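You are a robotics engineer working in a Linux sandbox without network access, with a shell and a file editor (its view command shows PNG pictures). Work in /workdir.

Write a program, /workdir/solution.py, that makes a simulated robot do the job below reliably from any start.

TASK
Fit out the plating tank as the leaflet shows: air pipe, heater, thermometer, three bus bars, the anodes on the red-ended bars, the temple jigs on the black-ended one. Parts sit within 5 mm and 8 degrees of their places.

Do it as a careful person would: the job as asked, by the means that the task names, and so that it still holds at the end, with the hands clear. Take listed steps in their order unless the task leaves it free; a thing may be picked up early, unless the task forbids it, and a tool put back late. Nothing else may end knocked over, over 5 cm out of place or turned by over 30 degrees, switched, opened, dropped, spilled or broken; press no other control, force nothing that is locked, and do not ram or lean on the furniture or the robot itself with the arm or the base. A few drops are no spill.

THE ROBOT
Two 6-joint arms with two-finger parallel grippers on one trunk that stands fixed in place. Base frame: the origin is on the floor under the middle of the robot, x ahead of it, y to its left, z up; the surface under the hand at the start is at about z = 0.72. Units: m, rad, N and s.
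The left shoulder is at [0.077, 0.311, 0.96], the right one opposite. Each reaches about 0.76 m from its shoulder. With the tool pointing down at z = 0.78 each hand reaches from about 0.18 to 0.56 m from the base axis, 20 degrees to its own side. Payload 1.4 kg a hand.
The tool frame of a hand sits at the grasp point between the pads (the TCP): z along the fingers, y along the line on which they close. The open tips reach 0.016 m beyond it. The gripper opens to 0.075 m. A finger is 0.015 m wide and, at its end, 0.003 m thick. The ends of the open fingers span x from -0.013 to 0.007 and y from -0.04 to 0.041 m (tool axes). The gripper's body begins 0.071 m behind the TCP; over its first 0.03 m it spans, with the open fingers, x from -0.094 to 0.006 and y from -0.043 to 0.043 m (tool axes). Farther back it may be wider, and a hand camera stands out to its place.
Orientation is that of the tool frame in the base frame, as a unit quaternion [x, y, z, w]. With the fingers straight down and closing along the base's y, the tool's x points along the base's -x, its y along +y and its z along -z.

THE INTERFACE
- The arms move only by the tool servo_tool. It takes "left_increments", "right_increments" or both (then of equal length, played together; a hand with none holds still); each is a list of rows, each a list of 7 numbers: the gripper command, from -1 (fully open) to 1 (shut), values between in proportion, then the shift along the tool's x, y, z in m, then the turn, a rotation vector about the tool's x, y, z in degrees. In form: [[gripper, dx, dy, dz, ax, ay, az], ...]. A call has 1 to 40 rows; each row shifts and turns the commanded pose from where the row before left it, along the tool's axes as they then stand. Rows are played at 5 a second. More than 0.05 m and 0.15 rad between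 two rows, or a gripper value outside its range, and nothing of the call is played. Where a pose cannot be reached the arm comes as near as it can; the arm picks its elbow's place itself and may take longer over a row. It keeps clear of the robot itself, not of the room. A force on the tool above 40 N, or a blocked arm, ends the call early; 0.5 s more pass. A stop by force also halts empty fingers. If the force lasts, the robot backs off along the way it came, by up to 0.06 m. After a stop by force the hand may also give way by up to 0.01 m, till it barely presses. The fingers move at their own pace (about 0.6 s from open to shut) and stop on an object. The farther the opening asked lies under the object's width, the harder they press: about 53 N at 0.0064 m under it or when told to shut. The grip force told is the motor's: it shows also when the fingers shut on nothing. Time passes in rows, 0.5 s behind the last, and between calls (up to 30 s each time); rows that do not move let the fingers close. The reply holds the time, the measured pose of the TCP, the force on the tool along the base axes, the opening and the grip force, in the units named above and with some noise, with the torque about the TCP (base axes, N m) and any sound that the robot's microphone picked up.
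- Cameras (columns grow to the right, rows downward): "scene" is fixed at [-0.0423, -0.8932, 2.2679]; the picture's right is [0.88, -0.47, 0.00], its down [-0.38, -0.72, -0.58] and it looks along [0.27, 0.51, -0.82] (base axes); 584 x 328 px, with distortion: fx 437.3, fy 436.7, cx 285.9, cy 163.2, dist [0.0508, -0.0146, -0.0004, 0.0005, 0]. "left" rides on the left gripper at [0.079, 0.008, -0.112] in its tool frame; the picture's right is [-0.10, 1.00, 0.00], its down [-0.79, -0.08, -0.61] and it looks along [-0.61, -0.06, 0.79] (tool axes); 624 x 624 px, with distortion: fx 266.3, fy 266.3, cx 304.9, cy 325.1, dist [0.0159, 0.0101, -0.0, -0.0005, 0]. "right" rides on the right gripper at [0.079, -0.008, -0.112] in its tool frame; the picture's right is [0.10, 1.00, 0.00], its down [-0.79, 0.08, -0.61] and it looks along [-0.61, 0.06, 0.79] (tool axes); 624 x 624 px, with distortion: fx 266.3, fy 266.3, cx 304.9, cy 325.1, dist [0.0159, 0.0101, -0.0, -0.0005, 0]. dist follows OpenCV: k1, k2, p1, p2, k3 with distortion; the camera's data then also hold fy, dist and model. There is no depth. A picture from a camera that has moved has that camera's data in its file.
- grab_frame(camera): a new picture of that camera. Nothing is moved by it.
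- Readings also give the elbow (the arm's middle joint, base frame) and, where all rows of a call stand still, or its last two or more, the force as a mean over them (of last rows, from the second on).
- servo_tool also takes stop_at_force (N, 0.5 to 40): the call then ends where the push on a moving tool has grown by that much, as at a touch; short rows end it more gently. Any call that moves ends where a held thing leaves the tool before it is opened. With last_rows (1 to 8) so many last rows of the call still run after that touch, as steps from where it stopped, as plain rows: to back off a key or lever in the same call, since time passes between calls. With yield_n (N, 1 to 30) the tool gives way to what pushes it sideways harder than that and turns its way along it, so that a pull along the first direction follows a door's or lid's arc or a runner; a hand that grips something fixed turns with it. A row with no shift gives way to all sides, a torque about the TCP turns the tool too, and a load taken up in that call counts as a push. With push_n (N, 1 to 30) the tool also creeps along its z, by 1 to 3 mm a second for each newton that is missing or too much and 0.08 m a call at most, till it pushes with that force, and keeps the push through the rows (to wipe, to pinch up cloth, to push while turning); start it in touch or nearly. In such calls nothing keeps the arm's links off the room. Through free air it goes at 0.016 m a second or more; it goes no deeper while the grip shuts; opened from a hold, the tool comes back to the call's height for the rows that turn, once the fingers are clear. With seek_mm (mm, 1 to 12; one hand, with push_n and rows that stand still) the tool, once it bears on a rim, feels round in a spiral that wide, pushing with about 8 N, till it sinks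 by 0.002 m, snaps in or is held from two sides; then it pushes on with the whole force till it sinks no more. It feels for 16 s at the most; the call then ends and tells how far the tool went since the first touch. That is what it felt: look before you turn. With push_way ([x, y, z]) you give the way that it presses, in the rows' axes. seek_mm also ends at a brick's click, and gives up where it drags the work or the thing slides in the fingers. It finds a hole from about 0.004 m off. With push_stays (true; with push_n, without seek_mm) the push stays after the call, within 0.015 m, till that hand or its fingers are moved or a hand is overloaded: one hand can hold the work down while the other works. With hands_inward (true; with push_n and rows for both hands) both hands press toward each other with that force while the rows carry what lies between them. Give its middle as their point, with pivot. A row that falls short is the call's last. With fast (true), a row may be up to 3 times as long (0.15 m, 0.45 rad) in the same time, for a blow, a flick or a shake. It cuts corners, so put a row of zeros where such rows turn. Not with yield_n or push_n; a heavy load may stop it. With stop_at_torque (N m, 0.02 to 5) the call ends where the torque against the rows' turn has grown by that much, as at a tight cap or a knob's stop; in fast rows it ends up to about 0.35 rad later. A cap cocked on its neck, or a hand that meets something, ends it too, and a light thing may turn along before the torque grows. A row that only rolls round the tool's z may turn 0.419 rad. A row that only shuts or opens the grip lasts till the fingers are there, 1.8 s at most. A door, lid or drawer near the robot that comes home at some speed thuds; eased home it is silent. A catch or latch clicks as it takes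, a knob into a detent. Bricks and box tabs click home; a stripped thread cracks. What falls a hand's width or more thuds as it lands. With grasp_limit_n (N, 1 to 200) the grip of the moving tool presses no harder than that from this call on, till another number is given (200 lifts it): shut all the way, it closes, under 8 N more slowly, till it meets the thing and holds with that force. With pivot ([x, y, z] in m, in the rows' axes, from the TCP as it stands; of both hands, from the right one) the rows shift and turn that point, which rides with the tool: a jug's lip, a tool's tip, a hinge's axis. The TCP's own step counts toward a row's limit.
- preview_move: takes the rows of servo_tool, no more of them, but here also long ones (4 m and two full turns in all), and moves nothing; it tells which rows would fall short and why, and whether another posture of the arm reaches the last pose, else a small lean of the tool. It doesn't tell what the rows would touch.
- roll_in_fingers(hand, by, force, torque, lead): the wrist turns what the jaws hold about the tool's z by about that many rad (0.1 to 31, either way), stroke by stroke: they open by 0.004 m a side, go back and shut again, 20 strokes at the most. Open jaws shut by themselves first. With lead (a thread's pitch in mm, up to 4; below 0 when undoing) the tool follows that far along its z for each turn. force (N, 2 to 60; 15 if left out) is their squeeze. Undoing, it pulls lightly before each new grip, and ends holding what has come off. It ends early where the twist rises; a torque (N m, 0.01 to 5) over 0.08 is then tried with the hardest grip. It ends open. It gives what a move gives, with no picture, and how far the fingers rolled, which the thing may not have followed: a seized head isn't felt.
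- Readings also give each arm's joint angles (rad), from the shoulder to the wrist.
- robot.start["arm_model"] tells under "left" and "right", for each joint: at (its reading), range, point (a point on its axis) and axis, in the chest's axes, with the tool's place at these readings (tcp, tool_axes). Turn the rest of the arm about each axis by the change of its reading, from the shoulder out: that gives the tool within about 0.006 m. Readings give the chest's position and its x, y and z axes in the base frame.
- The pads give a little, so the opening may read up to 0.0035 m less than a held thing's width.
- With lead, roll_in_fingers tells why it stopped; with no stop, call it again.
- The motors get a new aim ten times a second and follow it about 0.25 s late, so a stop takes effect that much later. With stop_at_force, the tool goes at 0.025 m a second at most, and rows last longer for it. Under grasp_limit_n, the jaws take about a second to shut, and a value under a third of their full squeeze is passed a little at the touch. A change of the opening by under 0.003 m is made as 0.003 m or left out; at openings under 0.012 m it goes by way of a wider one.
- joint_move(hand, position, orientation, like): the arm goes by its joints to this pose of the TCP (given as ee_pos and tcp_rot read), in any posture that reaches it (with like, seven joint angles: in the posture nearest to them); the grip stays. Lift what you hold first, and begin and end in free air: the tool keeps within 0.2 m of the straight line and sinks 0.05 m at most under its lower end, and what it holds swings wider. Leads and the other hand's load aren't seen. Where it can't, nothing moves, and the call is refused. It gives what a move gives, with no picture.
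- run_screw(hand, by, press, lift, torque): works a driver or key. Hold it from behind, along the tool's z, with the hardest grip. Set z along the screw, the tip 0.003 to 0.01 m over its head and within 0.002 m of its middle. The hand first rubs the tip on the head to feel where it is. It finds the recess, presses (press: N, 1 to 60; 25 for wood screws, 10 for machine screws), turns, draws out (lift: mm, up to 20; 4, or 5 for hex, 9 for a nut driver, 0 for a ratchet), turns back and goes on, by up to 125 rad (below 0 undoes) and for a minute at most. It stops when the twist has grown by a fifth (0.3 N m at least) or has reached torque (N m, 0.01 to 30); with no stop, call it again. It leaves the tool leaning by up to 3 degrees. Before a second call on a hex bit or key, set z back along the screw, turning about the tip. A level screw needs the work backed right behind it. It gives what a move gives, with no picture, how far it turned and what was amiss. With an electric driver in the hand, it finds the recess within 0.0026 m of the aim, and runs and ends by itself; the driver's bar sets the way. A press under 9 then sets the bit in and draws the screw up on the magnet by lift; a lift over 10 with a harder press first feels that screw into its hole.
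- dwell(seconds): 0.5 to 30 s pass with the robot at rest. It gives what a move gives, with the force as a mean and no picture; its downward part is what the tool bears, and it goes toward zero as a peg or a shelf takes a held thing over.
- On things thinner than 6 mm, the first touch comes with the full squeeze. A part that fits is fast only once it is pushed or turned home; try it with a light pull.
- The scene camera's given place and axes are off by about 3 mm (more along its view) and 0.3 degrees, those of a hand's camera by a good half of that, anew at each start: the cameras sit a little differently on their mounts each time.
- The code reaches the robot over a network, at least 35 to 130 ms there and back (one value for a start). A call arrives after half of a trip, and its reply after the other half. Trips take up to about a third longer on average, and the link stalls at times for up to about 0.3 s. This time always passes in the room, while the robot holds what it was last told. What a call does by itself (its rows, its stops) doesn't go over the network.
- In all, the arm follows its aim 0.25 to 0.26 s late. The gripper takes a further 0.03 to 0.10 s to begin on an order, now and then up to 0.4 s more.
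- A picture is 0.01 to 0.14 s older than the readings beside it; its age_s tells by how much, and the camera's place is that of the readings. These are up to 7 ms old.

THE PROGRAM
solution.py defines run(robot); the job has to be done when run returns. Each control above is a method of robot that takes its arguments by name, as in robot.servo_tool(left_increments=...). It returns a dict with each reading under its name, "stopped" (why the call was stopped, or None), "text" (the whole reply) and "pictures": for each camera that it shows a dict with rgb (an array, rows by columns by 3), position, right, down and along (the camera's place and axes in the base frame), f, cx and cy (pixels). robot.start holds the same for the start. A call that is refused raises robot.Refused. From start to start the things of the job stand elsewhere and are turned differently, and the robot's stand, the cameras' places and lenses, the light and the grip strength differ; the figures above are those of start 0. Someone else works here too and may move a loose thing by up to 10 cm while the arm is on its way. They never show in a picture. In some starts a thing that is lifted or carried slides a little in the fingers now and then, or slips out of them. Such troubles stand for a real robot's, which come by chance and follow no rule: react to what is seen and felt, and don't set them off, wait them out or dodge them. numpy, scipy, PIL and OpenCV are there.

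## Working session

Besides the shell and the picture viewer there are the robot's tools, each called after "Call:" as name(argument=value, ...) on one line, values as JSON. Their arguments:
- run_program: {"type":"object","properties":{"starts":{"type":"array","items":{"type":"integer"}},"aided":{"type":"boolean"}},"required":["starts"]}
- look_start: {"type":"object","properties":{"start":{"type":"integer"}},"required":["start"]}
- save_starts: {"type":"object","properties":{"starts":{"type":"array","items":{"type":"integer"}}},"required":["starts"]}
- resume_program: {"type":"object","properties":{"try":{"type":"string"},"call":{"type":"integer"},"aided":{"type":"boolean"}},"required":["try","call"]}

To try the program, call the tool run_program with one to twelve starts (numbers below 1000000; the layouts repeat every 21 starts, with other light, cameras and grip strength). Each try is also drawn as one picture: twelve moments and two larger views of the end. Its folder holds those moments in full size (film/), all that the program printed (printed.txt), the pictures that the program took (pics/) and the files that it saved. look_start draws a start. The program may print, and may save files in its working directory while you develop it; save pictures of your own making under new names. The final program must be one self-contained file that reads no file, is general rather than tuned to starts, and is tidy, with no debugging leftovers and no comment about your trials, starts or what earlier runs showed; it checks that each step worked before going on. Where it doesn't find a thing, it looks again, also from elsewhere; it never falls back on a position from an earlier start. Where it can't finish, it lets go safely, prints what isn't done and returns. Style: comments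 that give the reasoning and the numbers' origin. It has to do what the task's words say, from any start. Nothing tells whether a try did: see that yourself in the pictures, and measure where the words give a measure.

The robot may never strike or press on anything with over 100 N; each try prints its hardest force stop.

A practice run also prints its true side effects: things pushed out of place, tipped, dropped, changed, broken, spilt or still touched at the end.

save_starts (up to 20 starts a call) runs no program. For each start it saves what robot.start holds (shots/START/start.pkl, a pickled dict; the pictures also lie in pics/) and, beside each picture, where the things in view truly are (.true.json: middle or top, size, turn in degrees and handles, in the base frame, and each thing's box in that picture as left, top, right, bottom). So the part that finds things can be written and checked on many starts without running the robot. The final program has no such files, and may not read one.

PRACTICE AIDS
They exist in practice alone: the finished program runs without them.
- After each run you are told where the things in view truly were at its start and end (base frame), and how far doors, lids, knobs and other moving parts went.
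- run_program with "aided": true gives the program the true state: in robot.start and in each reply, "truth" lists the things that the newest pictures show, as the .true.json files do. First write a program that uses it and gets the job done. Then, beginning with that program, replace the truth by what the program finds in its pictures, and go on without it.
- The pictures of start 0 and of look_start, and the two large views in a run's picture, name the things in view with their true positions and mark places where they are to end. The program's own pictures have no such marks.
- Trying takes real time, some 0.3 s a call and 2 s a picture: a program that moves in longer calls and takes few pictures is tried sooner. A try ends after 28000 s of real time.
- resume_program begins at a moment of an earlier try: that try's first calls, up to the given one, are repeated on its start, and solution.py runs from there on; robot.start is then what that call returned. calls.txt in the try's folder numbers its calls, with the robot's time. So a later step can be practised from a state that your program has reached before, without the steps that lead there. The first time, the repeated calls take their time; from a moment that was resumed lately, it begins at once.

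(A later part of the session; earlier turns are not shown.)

```bash
cd /workdir; ls -la . dev src m runs; cat dev/build.sh
```

```text
.:
total 48
drwxr-xr-x 10 agent agent 4096 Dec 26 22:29 .
drwxr-xr-x 22 root  root  4096 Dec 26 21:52 ..
drwxr-xr-x  2 agent agent 4096 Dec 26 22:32 dev
drwxr-xr-x  2 agent agent 4096 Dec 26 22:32 m
drwxr-xr-x  2 agent agent 4096 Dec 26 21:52 pics
drwxr-xr-x  6 agent agent 4096 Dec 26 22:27 runs
drwxr-xr-x 23 agent agent 4096 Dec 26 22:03 shots
-rw-r--r--  1 agent agent 3996 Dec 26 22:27 solution.py
drwxr-xr-x  2 agent agent 4096 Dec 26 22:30 src
drwxr-xr-x  3 agent agent 4096 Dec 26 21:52 start0
drwxr-xr-x  2 agent agent 4096 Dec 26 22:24 v

dev:
total 112
drwxr-xr-x  2 agent agent  4096 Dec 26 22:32 .
drwxr-xr-x 10 agent agent  4096 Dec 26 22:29 ..
-rw-r--r--  1 agent agent  4244 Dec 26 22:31 ba.py
-rw-r--r--  1 agent agent   321 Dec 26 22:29 build.sh
-rw-r--r--  1 agent agent  1771 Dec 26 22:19 explore1.py
-rw-r--r--  1 agent agent  3751 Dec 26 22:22 explore2.py
-rw-r--r--  1 agent agent  2031 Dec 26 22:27 explore3.py
-rw-r--r--  1 agent agent  1965 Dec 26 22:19 kin.py
-rw-r--r--  1 agent agent 16000 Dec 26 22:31 lib.py
-rw-r--r--  1 agent agent   526 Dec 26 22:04 listing.py
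-rw-r--r--  1 agent agent   830 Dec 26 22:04 listing2.py
-rw-r--r--  1 agent agent  4223 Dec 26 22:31 models.py
-rw-r--r--  1 agent agent   629 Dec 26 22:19 t1.py
-rw-r--r--  1 agent agent   656 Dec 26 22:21 t2.py
-rw-r--r--  1 agent agent   868 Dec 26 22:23 t3.py
-rw-r--r--  1 agent agent  1810 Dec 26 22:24 t4.py
-rw-r--r--  1 agent agent   423 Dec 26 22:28 t5.py
-rw-r--r--  1 agent agent  1328 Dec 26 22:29 t6.py
-rw-r--r--  1 agent agent  2510 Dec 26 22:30 t7.py
-rw-r--r--  1 agent agent   978 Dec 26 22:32 t8.py
-rw-r--r--  1 agent agent  2024 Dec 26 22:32 t9.py
-rw-r--r--  1 agent agent  1003 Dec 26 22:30 viz.py
-rw-r--r--  1 agent agent   813 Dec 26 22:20 zoom.py

m:
total 27212
drwxr-xr-x  2 agent agent   4096 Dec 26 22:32 .
drwxr-xr-x 10 agent agent   4096 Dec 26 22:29 ..
-rw-r--r--  1 agent agent 445695 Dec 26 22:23 an0.png
-rw-r--r--  1 agent agent 446271 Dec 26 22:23 an1.png
-rw-r--r--  1 agent agent 513572 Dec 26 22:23 an2.png
-rw-r--r--  1 agent agent 498947 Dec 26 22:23 an3.png
-rw-r--r--  1 agent agent 507515 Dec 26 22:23 an4.png
-rw-r--r--  1 agent agent   8515 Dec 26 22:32 ba.pkl
-rw-r--r--  1 agent agent 470792 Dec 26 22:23 br0.png
-rw-r--r--  1 agent agent 499477 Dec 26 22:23 br1.png
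-rw-r--r--  1 agent agent   6593 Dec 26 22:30 cams.pkl
-rw-r--r--  1 agent agent 388285 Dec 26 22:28 gl-0.4.png
-rw-r--r--  1 agent agent 391880 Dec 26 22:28 gl-1.png
-rw-r--r--  1 agent agent 388824 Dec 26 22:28 gl0.2.png
-rw-r--r--  1 agent agent 392856 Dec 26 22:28 gl0.6.png
-rw-r--r--  1 agent agent 385483 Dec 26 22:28 gl1.png
-rw-r--r--  1 agent agent 463475 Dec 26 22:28 gr-0.4.png
-rw-r--r--  1 agent agent 468765 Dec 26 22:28 gr-1.png
-rw-r--r--  1 agent agent 462851 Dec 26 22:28 gr0.2.png
-rw-r--r--  1 agent agent 461782 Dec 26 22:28 gr0.6.png
-rw-r--r--  1 agent agent 456230 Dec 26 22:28 gr1.png
-rw-r--r--  1 agent agent 441303 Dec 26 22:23 ht0.png
-rw-r--r--  1 agent agent 431176 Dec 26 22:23 ht1.png
-rw-r--r--  1 agent agent 475203 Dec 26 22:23 ht2.png
-rw-r--r--  1 agent agent 502321 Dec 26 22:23 jg0.png
-rw-r--r--  1 agent agent 521497 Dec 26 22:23 jg1.png
-rw-r--r--  1 agent agent 467110 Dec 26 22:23 jg2.png
-rw-r--r--  1 agent agent 487071 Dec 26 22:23 jg3.png
-rw-r--r--  1 agent agent 519565 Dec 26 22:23 jg4.png
-rw-r--r--  1 agent agent 491885 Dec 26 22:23 lf0.png
-rw-r--r--  1 agent agent 504254 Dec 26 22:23 lf1.png
-rw-r--r--  1 agent agent 498920 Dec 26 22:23 lf2.png
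-rw-r--r--  1 agent agent 501466 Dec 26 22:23 lf3.png
-rw-r--r--  1 agent agent 536127 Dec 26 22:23 lf4.png
-rw-r--r--  1 agent agent 542032 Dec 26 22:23 lf5.png
-rw-r--r--  1 agent agent 431320 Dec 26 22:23 lf6.png
-rw-r--r--  1 agent agent 470676 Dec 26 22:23 pp0.png
-rw-r--r--  1 agent agent 463221 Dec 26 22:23 pp1.png
-rw-r--r--  1 agent agent 514516 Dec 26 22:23 pp2.png
-rw-r--r--  1 agent agent 447496 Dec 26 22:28 s0.png
-rw-r--r--  1 agent agent 445791 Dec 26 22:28 s13.png
-rw-r--r--  1 agent agent 444790 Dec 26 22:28 s18.png
-rw-r--r--  1 agent agent 453682 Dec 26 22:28 s23.png
-rw-r--r--  1 agent agent 447577 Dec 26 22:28 s28.png
-rw-r--r--  1 agent agent 449198 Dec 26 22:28 s3.png
-rw-r--r--  1 agent agent 451532 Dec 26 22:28 s33.png
-rw-r--r--  1 agent agent 444692 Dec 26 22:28 s34.png
-rw-r--r--  1 agent agent 449446 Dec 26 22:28 s35.png
-rw-r--r--  1 agent agent 448407 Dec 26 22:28 s36.png
-rw-r--r--  1 agent agent 447789 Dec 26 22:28 s37.png
-rw-r--r--  1 agent agent 444300 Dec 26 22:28 s38.png
-rw-r--r--  1 agent agent 450119 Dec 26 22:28 s39.png
-rw-r--r--  1 agent agent 452959 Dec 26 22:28 s8.png
-rw-r--r--  1 agent agent 513631 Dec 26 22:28 see0.png
-rw-r--r--  1 agent agent 513995 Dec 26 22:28 see1.png
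-rw-r--r--  1 agent agent 515180 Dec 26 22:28 see2.png
-rw-r--r--  1 agent agent 464975 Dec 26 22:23 tk0.png
-rw-r--r--  1 agent agent 473030 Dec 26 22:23 tk1.png
-rw-r--r--  1 agent agent 527293 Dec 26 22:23 tk2.png
-rw-r--r--  1 agent agent 505080 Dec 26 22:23 tk3.png
-rw-r--r--  1 agent agent 483169 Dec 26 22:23 tk4.png
-rw-r--r--  1 agent agent 490845 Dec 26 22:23 tk5.png
-rw-r--r--  1 agent agent 523944 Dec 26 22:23 tk6.png

runs:
total 24
drwxr-xr-x  6 agent agent 4096 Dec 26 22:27 .
drwxr-xr-x 10 agent agent 4096 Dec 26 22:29 ..
drwxr-xr-x  3 agent agent 4096 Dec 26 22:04 003_start16
drwxr-xr-x  4 agent agent 4096 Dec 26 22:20 004_start16
drwxr-xr-x  4 agent agent 4096 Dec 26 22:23 005_start16
drwxr-xr-x  4 agent agent 4096 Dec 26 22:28 006_start16

src:
total 28
drwxr-xr-x  2 agent agent 4096 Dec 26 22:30 .
drwxr-xr-x 10 agent agent 4096 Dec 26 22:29 ..
-rw-r--r--  1 agent agent 6330 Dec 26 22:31 10_geometry.py
-rw-r--r--  1 agent agent 9668 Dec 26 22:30 30_vision.py
cd /workdir; python3 - "$@" <<'P'
import glob,sys
parts=[open(f).read().strip('\n') for f in sorted(glob.glob('src/*.py'))]
open('dev/lib.py','w').write('\n\n\n'.join(parts)+'\n')
extra=[open(f).read() for f in sys.argv[1:] if f!='final']
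if sys.argv[1:]: open('solution.py','w').write('\n\n\n'.join(parts+extra)+'\n')
P
```

```bash
cd /workdir; cat src/10_geometry.py src/30_vision.py
```

```text
import itertools

import cv2
import numpy as np
from scipy.spatial import ConvexHull, cKDTree
from scipy.spatial.transform import Rotation

MM = 1e-3
TABLE = 0.72


# ---------------------------------------------------------------- rigid poses

def pose(R=np.eye(3), p=(0, 0, 0)):
    M = np.eye(4)
    M[:3, :3], M[:3, 3] = R, p
    return M


def shift(x=0.0, y=0.0, z=0.0):
    """A pure shift, in millimetres."""
    return pose(p=np.array([x, y, z]) * MM)


def rot(vector):
    return cv2.Rodrigues(np.asarray(vector, float))[0]


def rotvec(R):
    return Rotation.from_matrix(R[:3, :3]).as_rotvec()


def turn(axis, degrees):
    """A pure turn about 'x', 'y' or 'z'."""
    return pose(rot(np.eye(3)["xyz".index(axis)] * np.radians(degrees)))


def inv(M):
    return pose(M[:3, :3].T, -M[:3, :3].T @ M[:3, 3])


def apply(M, points):
    return np.asarray(points) @ M[:3, :3].T + M[:3, 3]


def unit(v):
    return v / np.maximum(np.linalg.norm(v, axis=-1, keepdims=True), 1e-12)


def twist(x, pivot):
    """The motion that turns by x[3:] about the pivot and then shifts by x[:3]."""
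    R = rot(x[3:])
    return pose(R, pivot - R @ pivot + x[:3])


def angle_between(A, B):
    return np.degrees(np.linalg.norm(rotvec(A[:3, :3].T @ B[:3, :3])))


def distance(A, B):
    return np.linalg.norm(A[:3, 3] - B[:3, 3])


def yaw_of(M):
    return np.degrees(np.arctan2(M[1, 0], M[0, 0]))


def on_table(x, y, yaw):
    return pose(p=(x, y, TABLE)) @ turn("z", yaw)


# --------------------------------------------------------------------- shapes

class Solid:
    """The convex hull of some points (mm), with sample points along its edges.

    A sample is (point, tangent, radius, two face normals). Its radius is zero on a
    crease; on a cylinder it is the signed way from the axis out to the outline."""

    def __init__(self, points, creases=True):
        self.corners = np.array(points, float) * MM
        planes = ConvexHull(self.corners).equations
        first = [i for i, p in enumerate(planes) if (planes[:i, :3] @ p[:3] < 1 - 1e-7).all()]
        self.planes = planes[first]
        self.samples = []
        if creases:
            on = np.abs(self.corners @ self.planes[:, :3].T + self.planes[:, 3]) < 1e-7
            for i, j in itertools.combinations(range(len(on)), 2):
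                faces = self.planes[on[i] & on[j], :3]
                if len(faces) == 2:
                    self.samples += line(points[i], points[j], 0, *faces)


def line(a, b, radius=0, n1=(0, 0, 0), n2=(0, 0, 0), step=2.5):
    a, b = np.array(a, float), np.array(b, float)
    count = max(1, int(np.linalg.norm(b - a) / step + 0.37))
    return [np.r_[(a + (b - a) * (k + 0.5) / count) * MM, unit(b - a), radius * MM, n1, n2]
            for k in range(count)]


def spokes(axis, count):
    e1 = unit(np.cross(axis, np.eye(3)[np.argmin(np.abs(axis) + [0, 0.01, 0.02])]))
    t = np.arange(count)[:, None] * 2 * np.pi / count
    return np.cos(t) * e1 + np.sin(t) * np.cross(axis, e1)


def circle(centre, radius, axis=(0, 0, 1)):
    return [np.r_[(np.array(centre) + radius * e) * MM, np.cross(axis, e), np.zeros(7)]
            for e in spokes(np.array(axis, float), max(10, int(2.6 * radius + 0.37)))]


def box(x, y, z, creases=True):
    return Solid(list(itertools.product(x, y, z)), creases)


def prism(x, outline, creases=True):
    """An outline in (y, z), drawn out from x[0] to x[1]."""
    return Solid([(a, y, z) for a in x for y, z in outline], creases)


def rod(a, b, radius, rims=""):
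    a, b = np.array(a, float), np.array(b, float)
    axis = unit(b - a)
    solid = Solid([end + radius * e for end in (a, b) for e in spokes(axis, 10)], False)
    solid.samples = line(a, b, radius) + line(a, b, -radius)
    if "a" in rims:
        solid.samples += circle(a, radius, -axis)
    if "b" in rims:
        solid.samples += circle(b, radius, axis)
    return solid


class Shape:
    """A union of solids, plus marks: edge samples that belong to no solid."""

    def __init__(self, solids, marks=()):
        self.solids = solids
        self.planes = np.tile([0, 0, 1.0, -1e3], (len(solids), 12, 1))
        for row, solid in zip(self.planes, solids):
            row[:len(solid.planes)] = solid.planes
        self.centres = np.array([s.corners.mean(0) for s in solids])
        self.radii = np.array([np.linalg.norm(s.corners - c, axis=1).max()
                               for s, c in zip(solids, self.centres)])
        self.corners = np.vstack([s.corners for s in solids])
        samples = np.array([x for s in solids for x in s.samples] + list(marks)).reshape(-1, 13)
        # A seam between two flush solids is no edge. Of the four quadrants round
        # a true edge, one (convex) or three (concave) are filled.
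        p, n1, n2 = samples[:, :3], samples[:, 7:10], samples[:, 10:]
        a, b = unit(n1 - n2), unit(n1 + n2)
        side1 = unit(n1 - n2 * (n1 * n2).sum(1, keepdims=True)) - 0.3 * n2
        side2 = unit(n2 - n1 * (n1 * n2).sum(1, keepdims=True)) - 0.3 * n1
        filled = sum((self.depth(p + 0.2 * MM * d) < 0).astype(int) for d in (side1, side2, b))
        self.keep = (filled % 2 == 0) | ~a.any(1)
        self.all = samples
        self.samples = samples[self.keep, :7]

    def depth(self, points):
        """A lower bound of each point's distance from the shape; below zero inside."""
        d = np.einsum("nk,sfk->nsf", points, self.planes[..., :3]) + self.planes[..., 3]
        return d.max(2).min(1)

    def hides(self, eye, points, grow=-0.25 * MM):
        """Which of the points this shape hides from the eye (all in its own frame)."""
        rays, to = points - eye, self.centres - eye
        t = np.clip(rays @ to.T / (rays * rays).sum(1, keepdims=True), 0, 1)
        miss = (to * to).sum(1) - 2 * t * (rays @ to.T) + t * t * (rays * rays).sum(1, keepdims=True)
        i, s = np.nonzero(miss < (self.radii + abs(grow)) ** 2)
        slope = np.einsum("nfk,nk->nf", self.planes[s, :, :3], rays[i])
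        t = -(self.planes[..., :3] @ eye + self.planes[..., 3] - grow)[s] / np.where(slope == 0, 1e-12, slope)
        enter = np.where(slope < 0, t, 0).max(1)
        leave = np.where(slope >= 0, t, 1).min(1)
        hidden = np.zeros(len(points), bool)
        hidden[i[np.maximum(enter, 0) < np.minimum(leave, 1)]] = True
        return hidden
# --------------------------------------------------------------------- vision

BINS = 12  # edge directions, 15 degrees apart


class View:
    """One undistorted picture with its edge points and the pose of its camera."""

    def __init__(self, picture):
        rgb = picture["rgb"]
        self.height, self.width = rgb.shape[:2]
        self.f = np.array([picture["f"], picture.get("fy", picture["f"])])
        self.c = np.array([picture["cx"], picture["cy"]])
        K = np.array([[self.f[0], 0, self.c[0]], [0, self.f[1], self.c[1]], [0, 0, 1]])
        mx, my = cv2.initUndistortRectifyMap(K, np.array(picture.get("dist", np.zeros(5)), float),
                                             None, K, (self.width, self.height), cv2.CV_32FC1)
        self.rgb = cv2.remap(rgb.astype(np.float32), mx, my, cv2.INTER_CUBIC,
                             borderMode=cv2.BORDER_REPLICATE).clip(1, 255)
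        self.usable = (mx > 3) & (my > 3) & (mx < self.width - 4) & (my < self.height - 4)
        axes = np.array([picture["right"], picture["down"], picture["along"]], float).T
        self.pose = pose(Rotation.from_matrix(axes).as_matrix(), picture["position"])
        self._find_edges()
        self._gaps = None

    def _find_edges(self):
        # The square root evens out the contrast of dark and bright things. Colour is
        # grainier than brightness, so it is smoothed more and counts for less.
        root = np.sqrt(self.rgb)
        grey = root @ np.float32([0.3, 0.55, 0.15])
        layers = [(grey, 0.8), (0.7 * (root[..., 0] - root[..., 1]), 1.1),
                  (0.5 * (root[..., 2] - grey), 1.1)]
        xx = yy = xy = 0
        for layer, sigma in layers:
            layer = cv2.GaussianBlur(layer, (0, 0), sigma)
            gx, gy = cv2.Scharr(layer, -1, 1, 0) / 32, cv2.Scharr(layer, -1, 0, 1) / 32
            xx, yy, xy = xx + gx * gx, yy + gy * gy, xy + gx * gy
        power = np.sqrt((xx + yy + np.hypot(xx - yy, 2 * xy)) / 2)
        angle = np.arctan2(2 * cv2.blur(xy, (3, 3)), cv2.blur(xx - yy, (3, 3))) / 2
        nx, ny = np.cos(angle), np.sin(angle)
        x, y = np.meshgrid(np.arange(self.width, dtype=np.float32), np.arange(self.height, dtype=np.float32))
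        ahead, behind = (cv2.remap(power, x + s * nx, y + s * ny, cv2.INTER_CUBIC) for s in (1, -1))
        floor = max(2.8 * np.median(power), 0.05)  # most pixels show grain alone
        peak = (power > ahead) & (power >= behind) & (power > floor) & self.usable
        off = 0.5 * (behind - ahead)[peak] / (behind + ahead - 2 * power)[peak]
        self.edge_xy = np.c_[x[peak] + off * nx[peak], y[peak] + off * ny[peak]]
        self.edge_angle = angle[peak]
        self.edge_weight = np.minimum(power[peak] / (3 * floor), 1)
        self.tree = cKDTree(self._key(self.edge_xy, self.edge_angle))

    @staticmethod
    def _key(xy, angle):
        """Place and direction as one point, so that 15 degrees count as 2.5 pixels."""
        return np.c_[xy, 5 * np.cos(2 * angle), 5 * np.sin(2 * angle)]

    def match(self, xy, normal, within):
        """For each model point: way to the nearest like edge along the normal, and its weight."""
        angle = np.arctan2(normal[:, 1], normal[:, 0])
        gap, i = self.tree.query(self._key(xy, angle), distance_upper_bound=within + 3)
        i = np.where(np.isfinite(gap), i, 0)
        good = np.isfinite(gap) & (np.cos(2 * (self.edge_angle[i] - angle)) > 0.72)
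        return ((self.edge_xy[i] - xy) * normal).sum(1), good * self.edge_weight[i]

    def response(self, sigma):
        """Per direction, how near an edge is, less the local mean so that clutter earns nothing."""
        if self._gaps is None:
            x, y = np.round(self.edge_xy).astype(int).T
            self._gaps = []
            for k in range(BINS):
                near = (np.cos(2 * (self.edge_angle - k * np.pi / BINS)) > 0.88) & (self.edge_weight > 0.45)
                free = np.ones((self.height, self.width), np.uint8)
                free[y[near], x[near]] = 0
                self._gaps.append(np.minimum(cv2.distanceTransform(free, cv2.DIST_L2, 3), 99))
        maps = [np.exp(-0.5 * (gap / sigma) ** 2) for gap in self._gaps]
        return np.array([m - cv2.blur(m, (41, 41)) for m in maps])

    def pixels(self, camera_points):
        return camera_points[..., :2] / np.maximum(camera_points[..., 2:], 1e-3) * self.f + self.c

    def project(self, points):
        return self.pixels(apply(inv(self.pose), points))

    def inside(self, xy):
        x, y = np.round(xy.clip(-1, 9999)).astype(int).T
        within = (x >= 0) & (y >= 0) & (x < self.width) & (y < self.height)
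        return within & self.usable[y * within, x * within]

    def outline(self, samples):
        """Camera-frame points, their pixels and their normals, for samples (point, tangent, radius)."""
        to_camera = inv(self.pose)
        p, t = apply(to_camera, samples[:, :3]), samples[:, 3:6] @ to_camera[:3, :3].T
        p = p + samples[:, 6:7] * unit(np.cross(t, p))
        along = t[:, :2] * p[:, 2:] - p[:, :2] * t[:, 2:]
        return p, self.pixels(p), unit(along[:, ::-1] * [-1, 1])

    def visible(self, things, others=()):
        """The edge samples of the things (shape, pose) that this view shows, in the room's frame."""
        samples = np.vstack([moved(shape.samples, M) for shape, M in things])
        p, xy, _ = self.outline(samples)
        tangent = samples[:, 3:6] @ self.pose[:3, :3]
        slant = np.linalg.norm(np.cross(tangent, unit(p)), axis=1)
        # Samples crowd together on far or foreshortened edges: keep one per 2 pixels or so.
        spacing = 2.5 * MM * slant * self.f[0] / np.maximum(p[:, 2], 1e-3)
        keep = (p[:, 2] > 0.02) & self.inside(xy) & (np.arange(len(p)) * 0.618 % 1 < spacing / 2)
        samples, points = samples[keep], apply(self.pose, p[keep])
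        keep = ~self.hidden(points, things) & ~self.hidden(points, others, 0.5 * MM)
        return samples[keep]

    def hidden(self, points, things, grow=-0.25 * MM):
        hidden = np.zeros(len(points), bool)
        for shape, M in things:
            hidden |= shape.hides(apply(inv(M), self.pose[:3, 3]), apply(inv(M), points), grow)
        return hidden

    def support(self, samples):
        """The share of the samples that have an edge within about a pixel."""
        if not len(samples):
            return 0.0
        _, xy, normal = self.outline(samples)
        gap, weight = self.match(xy, normal, 1.5)
        return float(np.mean(np.exp(-0.5 * (gap / 0.8) ** 2) * (weight > 0)))

    def fit(self, samples, frame, slack, scales=(4, 2, 1, 0.6)):
        """The rigid motion that lays the samples on the picture's edges, and its covariance.

        slack is the expected error along (mm) and about (degrees) the axes of frame."""
        slack = np.r_[np.array(slack[:3]) * MM, np.radians(slack[3:])]
        axes = np.kron(np.eye(2), frame[:3, :3])
        prior = axes @ np.diag(slack ** -2.0) @ axes.T
        pivot, x, normal_matrix = frame[:3, 3], np.zeros(6), prior
        for scale in scales if len(samples) else ():
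            for _ in range(5):
                p, xy, normal = self.outline(moved(samples, twist(x, pivot)))
                gap, weight = self.match(xy, normal, 2.5 * scale)
                # Neighbouring samples share their errors, so each counts for a fifth.
                weight = 0.2 * weight / (1 + (gap / scale) ** 2) ** 2 / scale ** 2
                pull = np.c_[normal * self.f, -(normal * (xy - self.c)).sum(1)] / p[:, 2:]
                pull = pull @ self.pose[:3, :3].T
                J = np.c_[pull, np.cross(apply(self.pose, p) - pivot - x[:3], pull)]
                normal_matrix = J.T * weight @ J + prior
                step = np.linalg.solve(normal_matrix, J.T @ (weight * gap) - prior @ x)
                x = x + step
                if np.abs(J @ step).max() < 0.1 * scale:
                    break
        return twist(x, pivot), axes.T @ np.linalg.inv(normal_matrix) @ axes

    def scores(self, samples, motions, maps):
        """For many rigid motions at once, how well the moved samples meet edges."""
        samples = samples[::max(1, len(samples) // 200)]
        p, _, _ = self.outline(samples)
        ends = np.stack([apply(self.pose, p), apply(self.pose, p) + MM * samples[:, 3:6]])
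        result = []
        for batch in np.array_split(inv(self.pose) @ np.array(motions), len(motions) // 2000 + 1):
            xy, to = self.pixels(ends[:, None] @ batch[:, :3, :3].transpose(0, 2, 1) + batch[:, None, :3, 3])
            k = np.round(np.arctan2(*((to - xy) * [1, -1]).transpose(2, 0, 1)) * BINS / np.pi).astype(int) % BINS
            x = np.round(xy[..., 0].clip(0, self.width - 1)).astype(int)
            y = np.round(xy[..., 1].clip(0, self.height - 1)).astype(int)
            result.append((maps[k, y, x] * self.usable[y, x]).mean(1))
        return np.concatenate(result)

    def colours(self, points, others=()):
        """The colours at those of the points that can be seen."""
        xy = self.project(points)
        x, y = np.round(xy[self.inside(xy) & ~self.hidden(points, others)]).astype(int).T
        return self.rgb[y, x]


def moved(samples, M):
    return np.c_[apply(M, samples[:, :3]), samples[:, 3:6] @ M[:3, :3].T, samples[:, 6]]


def best_apart(scores, grid, gap, count):
    """Indices of the best scores whose grid points lie at least gap apart."""
    scores, chosen = scores.copy(), []
    while len(chosen) < count and np.isfinite(scores.max()):
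        chosen.append(int(scores.argmax()))
        scores[np.linalg.norm(grid - grid[chosen[-1]], axis=1) < gap] = -np.inf
    return chosen
```

```bash
cd /workdir; cat dev/models.py dev/kin.py dev/viz.py dev/t7.py
```

```text
from lib import *
class D(dict):
    __getattr__=dict.__getitem__
P=D(L=133,W=83,H=118,wall=8,floor=8,nd=9,nw=4,cw=2,ch=3,sx=100,sy0=15,sy1=37,sz=102,sx2=100,hr=7,tr=3.5,hx=112,hy=26,pitch=48,
    stw=7,sth=8,stv=31,stu=87,stt=4,
    sb=8,sW=60,pu=8,pv=7,sH=120,rt=118,rh=14,rv=35,rw=3,aL=82,jL=74,api=74,jpi=66,
    hw=9,hg=4,ht=3,tt=3,tabh=27,lip=12,top=3,ap0=20,ap1=95,apw=25,apt=5,as1=45,
    j1=95,jz0=39,jdz=16,jr=1.5,jy=8.3,jw=52,
    hL=55,hW=30,hH=104,hb=6,bw=15,bh=20,hp=8,hpw=15,hu=25,
    cr=12,chh=29,kr=7,kh=36,rr=6,rl=80,nr=7,nh=12,dr=13,dh=28,sr=2.5,sl=84,
    bh2=7,bt=3,bc=136,be=160,bcw=6,bch=10,
    rL=104,rW=44,rH=18,rb=4,rx=96,rs=4,rsz=13,
    pr=5,pa=80,pb=24,pru=108,pc0=120,pc1=142,pcr=8,pnr=3.5,pn=154,pz=5)
def tank(p):
    l,w=p.L-p.wall,p.W-p.wall;n=p.H-p.nd
    S=[box((-l,l),(-w,w),(0,p.floor))];M=[]
    for s in(-1,1):
        S+=[box((-l,l),(s*w,s*p.W),(0,p.H)),box((s*l,s*p.L),(-p.W,p.W),(0,n))]
        x=(s*l,s*p.L)
        for t in(-1,1):
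            a,b=p.nw,p.pitch-p.nw
            S.append(prism(x,[(t*a,n),(t*a,p.H-p.ch),(t*(a+p.cw),p.H),(t*(b-p.cw),p.H),(t*b,p.H-p.ch),(t*b,n)]))
            a=p.pitch+p.nw
            S.append(prism(x,[(t*a,n),(t*a,p.H-p.ch),(t*(a+p.cw),p.H),(t*p.W,p.H),(t*p.W,n)]))
        S.append(box((s*(p.sx if s<0 else p.sx2),s*l),(p.sy0,p.sy1),(p.sz,p.H)))
        M+=circle((s*p.hx,p.hy,p.H),p.hr if s<0 else p.tr)
        o=lambda a:[(s*a,p.floor),(s*a,p.floor+p.stt),(s*(a+p.stw/2),p.floor+p.sth),(s*(a+p.stw),p.floor+p.sth),(s*(a+p.stw),p.floor)]
        for u in(-50,50): S.append(prism((u-6,u+6),o(p.stv)))
        S.append(Solid([(y,x,z) for x in(-8,8) for y,z in o(p.stu)]))
    return Shape(S,M)
def stand(p,L,pi):
    S=[box((-L,L),(-p.sW,p.sW),(0,p.sb))]
    for v in(-p.rv,p.rv):
        S.append(box((-pi,pi),(v-p.rw,v+p.rw),(p.rt-p.rh,p.rt)))
        for s in(-1,1):S.append(box((s*pi,s*(pi+p.pu)),(v-p.pv,v+p.pv),(p.sb,p.sH)))
    return Shape(S)
def hook(p,end):
    x=(-p.hw,p.hw);o=p.hg+p.ht
    return [box(x,(-p.tt,p.tt),(p.top,p.tabh)),box(x,(-o,o),(0,p.top)),box(x,(p.hg,o),(-end,0)),
            prism(x,[(-p.hg,0),(-o,0),(-o,-p.lip),(-p.hg,-p.lip+5)])]
def anode(p):
    o=p.hg+p.ht
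    return Shape(hook(p,p.as1)+[box((-p.apw,p.apw),(o,o+p.apt),(-p.ap1,-p.ap0))])
def jig(p):
    return Shape(hook(p,p.j1)+[rod((-p.jw,p.jy,-p.jz0-k*p.jdz),(p.jw,p.jy,-p.jz0-k*p.jdz),p.jr) for k in range(4)])
def holder(p):
    i=p.hL-p.hp
    return Shape([box((-p.hL,p.hL),(-p.hW,p.hW),(0,p.hb)),box((-i,i),(-p.bw,p.bw),(p.hH-p.bh,p.hH))]+[box((s*i,s*p.hL),(-p.bw,p.bw),(p.hb,p.hH)) for s in(-1,1)])
Z=lambda z:(0,0,z)
def heater(p): return Shape([rod(Z(0),Z(p.chh),p.cr,'ab'),rod(Z(p.chh),Z(p.kh),p.kr,'b'),rod(Z(-p.rl),Z(0),p.rr)])
def thermo(p): return Shape([rod(Z(0),Z(p.nh),p.nr,'a'),rod(Z(p.nh),Z(p.dh),p.dr,'ab'),rod(Z(-p.sl),Z(0),p.sr)])
def bar(p): return Shape([box((-p.bc,p.bc),(-p.bt,p.bt),(-p.bh2,p.bh2))]+[box((s*p.bc,s*p.be),(-p.bcw,p.bcw),(-p.bch,p.bch)) for s in(-1,1)])
def rest(p):
    S=[box((-p.rL,p.rL),(-p.rW,p.rW),(0,p.rb))]
    for s in(-1,1):
        x=(s*p.rx,s*p.rL);S.append(box(x,(-p.rW,p.rW),(p.rb,p.rsz)))
        for a,b in[(-p.rW,-30-p.rs),(-30+p.rs,-p.rs),(p.rs,30-p.rs),(30+p.rs,p.rW)]:S.append(box(x,(a,b),(p.rsz,p.rH)))
    return Shape(S)
def pipe(p):
    a,b,z,u=p.pa,p.pb,p.pz,-p.pru
    return Shape([rod((-a,b,z),(a,b,z),p.pr),rod((u,-b,z),(a,-b,z),p.pr),rod((-a,-b,z),(-a,b,z),p.pr),rod((a,-b,z),(a,b,z),p.pr),
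      rod((u,-b,z),(u,-b,p.pc0),p.pr),rod((u,-b,p.pc0),(u,-b,p.pc1),p.pcr,'ab'),rod((u,-b,p.pc1),(u,-b,p.pn),p.pnr,'b')])
MAKE=dict(tank=tank,astand=lambda p:stand(p,p.aL,p.api),jstand=lambda p:stand(p,p.jL,p.jpi),anode=anode,jig=jig,holder=holder,heater=heater,thermo=thermo,bar=bar,rest=rest,pipe=pipe)
def finger(s):
    def sec(z,x,t,i=0): return [(a,s*y,z) for a in(x,6) for y in(i,t)]
    return Shape([Solid(sec(16,-5,2.5)+sec(-30,-33,12),False),Solid(sec(-30,-33,12)+sec(-62,-62,23),False),box((-92,8),(-s*35,s*23),(-74,-66),False),box((-92,8),(0,s*23),(-66,-61),False)])
FING=[finger(1),finger(-1)]
BODY=Shape([box((-94,9),(-44,44),(-90,-71),False),rod((-44,0,-90),(-44,0,-200),31)])
def gripper(M,w): return [(BODY,M),(FING[0],M@shift(y=w/2/MM)),(FING[1],M@shift(y=-w/2/MM))]
import numpy as np
from scipy.spatial.transform import Rotation as Rot
def rv(v): return Rot.from_rotvec(v).as_matrix()
def Rx(d): return rv([np.radians(d),0,0])
def Ry(d): return rv([0,np.radians(d),0])
def Rz(d): return rv([0,0,np.radians(d)])
DOWN=np.diag([-1.,1,-1])
def T(R=np.eye(3),p=(0,0,0)):
    M=np.eye(4);M[:3,:3]=R;M[:3,3]=p;return M
J=[0,1,3,4,5,6]
class Kin:
    def __init__(s,start,side):
        m=start['arm_model'][side]
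        C=np.array(start['chest axes']).T; c=np.array(start['chest position'])
        s.q0=np.array(m['at'])[J]; s.rng=np.array(m['range'])[J]
        s.pt=np.array(m['point'])[J]@C.T+c
        ax=np.array(m['axis'])[J]@C.T; s.ax=ax/np.linalg.norm(ax,axis=1)[:,None]
        R=C@np.array(m['tool_axes']).T
        u,_,vt=np.linalg.svd(R)
        s.T0=T(u@vt,C@np.array(m['tcp'])+c)
    def fk(s,q,full=False):
        M=np.eye(4);P=[];A=[]
        for i in range(6):
            P.append(M[:3,:3]@s.pt[i]+M[:3,3]);A.append(M[:3,:3]@s.ax[i])
            a=s.ax[i];t=q[i]-s.q0[i];K=np.array([[0,-a[2],a[1]],[a[2],0,-a[0]],[-a[1],a[0],0]])
            R=np.eye(3)+np.sin(t)*K+(1-np.cos(t))*K@K
            M=M@T(R,s.pt[i]-R@s.pt[i])
        M=M@s.T0
        return (M,np.array(P),np.array(A)) if full else M
    def ik(s,G,q=None,it=60):
        q=s.q0.copy() if q is None else np.array(q,float)
        for _ in range(it):
            M,P,A=s.fk(q,True)
            e=np.r_[G[:3,3]-M[:3,3],0.2*Rot.from_matrix(G[:3,:3]@M[:3,:3].T).as_rotvec()]
            if np.linalg.norm(e)<1e-5:break
            Jm=np.vstack([np.cross(A,M[:3,3]-P).T,0.2*A.T])
            d=np.linalg.solve(Jm.T@Jm+1e-4*np.eye(6),Jm.T@e)
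            d*=min(1,0.4/np.abs(d).max())
            q=np.clip(q+d,s.rng[:,0],s.rng[:,1])
        return q,np.linalg.norm(e)
def tool(p,tilt=0,az=0,roll=0):
    "tool leaning by tilt (fingers point toward azimuth az), then turned by roll about vertical first"
    return T(Rz(az)@Ry(-tilt)@Rz(-az)@Rz(roll)@DOWN,p)
from lib import *
def draw(view,groups,s=2,box_=None,gam=0.7,flip=True):
    im=cv2.resize((255*(view.rgb[...,::-1]/255)**gam).astype(np.uint8),None,fx=s,fy=s,interpolation=cv2.INTER_CUBIC)
    for smp in groups:
        if not len(smp):continue
        _,xy,n=view.outline(smp);gap,w=view.match(xy,n,1.5)
        for p,g,k in zip(xy,gap,w):
            cv2.circle(im,tuple(np.round(((p+.5)*s-.5)*16).astype(int)),16 if s>1.4 else 9,(0,255,0) if k>0 and abs(g)<1 else (0,0,255),-1,cv2.LINE_AA,4)
    if flip:im=im[::-1,::-1]
    if box_:x0,y0,x1,y1=[int(b*s) for b in box_];im=im[y0:y1,x0:x1]
    return np.ascontiguousarray(im)
def sheet(path,ims,cols):
    h=max(i.shape[0] for i in ims);w=max(i.shape[1] for i in ims);rows=-(-len(ims)//cols)
    O=np.zeros((h*rows,w*cols,3),np.uint8)
    for k,i in enumerate(ims):O[k//cols*h:k//cols*h+i.shape[0],k%cols*w:k%cols*w+i.shape[1]]=i
    cv2.imwrite(path,O)
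def read_pose(r,s): return pose(Rotation.from_quat(r[s+'_tcp_rot']).as_matrix(),r[s+'_ee_pos'])
import pickle,sys,time;sys.path.insert(0,'dev')
from models import *;from viz import *
np.set_printoptions(precision=2,suppress=True,linewidth=160)
SH={k:f(P) for k,f in MAKE.items()}
print({k:len(s.samples) for k,s in SH.items()})
W=dict(tank=on_table(0.541,-0.099,-88),astand=on_table(0.526,0.199,-98),jstand=on_table(0.508,-0.377,-92),holder=on_table(0.382,0.196,-68),rest=on_table(0.362,-0.09,-88),pipe=on_table(0.354,-0.392,-86)@shift(15.5,1.5))
things={k:(k,M) for k,M in W.items()}
for i,(u,v) in enumerate([(-37,-35),(37,-35),(-37,35),(37,35)]):things[f'a{i}']=('anode',W['astand']@shift(u,v,118)@turn('x',-4))
for i,v in enumerate([-35,35]):things[f'j{i}']=('jig',W['jstand']@shift(0,v,118)@turn('x',-1))
for i,v in enumerate([-30,0,30]):things[f'b{i}']=('bar',W['rest']@shift(0,v,20))
things['heater']=('heater',W['holder']@shift(-25,0,104));things['thermo']=('thermo',W['holder']@shift(25,0,104))
def aim(view,smp):
    eye=view.pose
    g=np.array(list(itertools.product(np.arange(-8,8.1,.75),np.arange(-8,8.1,.75),np.arange(-6,6.1,1.5))))
    R=Rotation.from_rotvec(np.radians(g)@eye[:3,:3].T).as_matrix()
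    mo=np.tile(np.eye(4),(len(g),1,1));mo[:,:3,:3]=R;mo[:,:3,3]=eye[:3,3]-R@eye[:3,3]
    sc=view.scores(smp,mo,view.response(3))
    out=[]
    for i in best_apart(sc,g,2.5,4):
        m,_=view.fit(moved(smp,mo[i]),eye,(12,12,12,4,4,4),(6,3,1.5));m=m@mo[i]
        out.append((view.support(moved(smp,m)),m))
    return max(out,key=lambda o:o[0])
if __name__=='__main__':
    log=pickle.load(open('runs/005_start16/log.pkl','rb'))[1]+pickle.load(open('runs/006_start16/log.pkl','rb'))[1]
    res={};ims=[]
    for tag,side,G,r,f in log:
        if tag[:2] in('lf','gr','gl','se'):continue
        t0=time.time()
        v=View(f['pictures'][side]);M=read_pose(r,side);mount=inv(M)@v.pose
        all_=[(SH[k],X) for k,X in things.values()]
        smp=v.visible(all_,gripper(M,r[side+'_grip_width']))
        s,m=aim(v,smp);v.pose=inv(m)@v.pose
        for _ in range(2):
            smp=v.visible(all_,gripper(v.pose@inv(mount),r[side+'_grip_width']))
            m,_=v.fit(smp,v.pose,(12,12,12,4,4,4),(2,1,.6));v.pose=inv(m)@v.pose
        X=v.pose@inv(mount);res[tag]=v.pose
        print(tag,len(smp),'%.2f %.2f'%(s,v.support(smp)),'dp',(X-M)[:3,3]/MM,'rot tool',np.degrees(rotvec(inv(M)@X)),'%.1fs'%(time.time()-t0))
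        if tag in('tk1','br0','jg3','an1','ht1','pp1'):ims.append(draw(v,[smp],1.5,(0,200,624,624)))
    pickle.dump(res,open('m/cams.pkl','wb'));sheet('v/a.png',ims,2)
```

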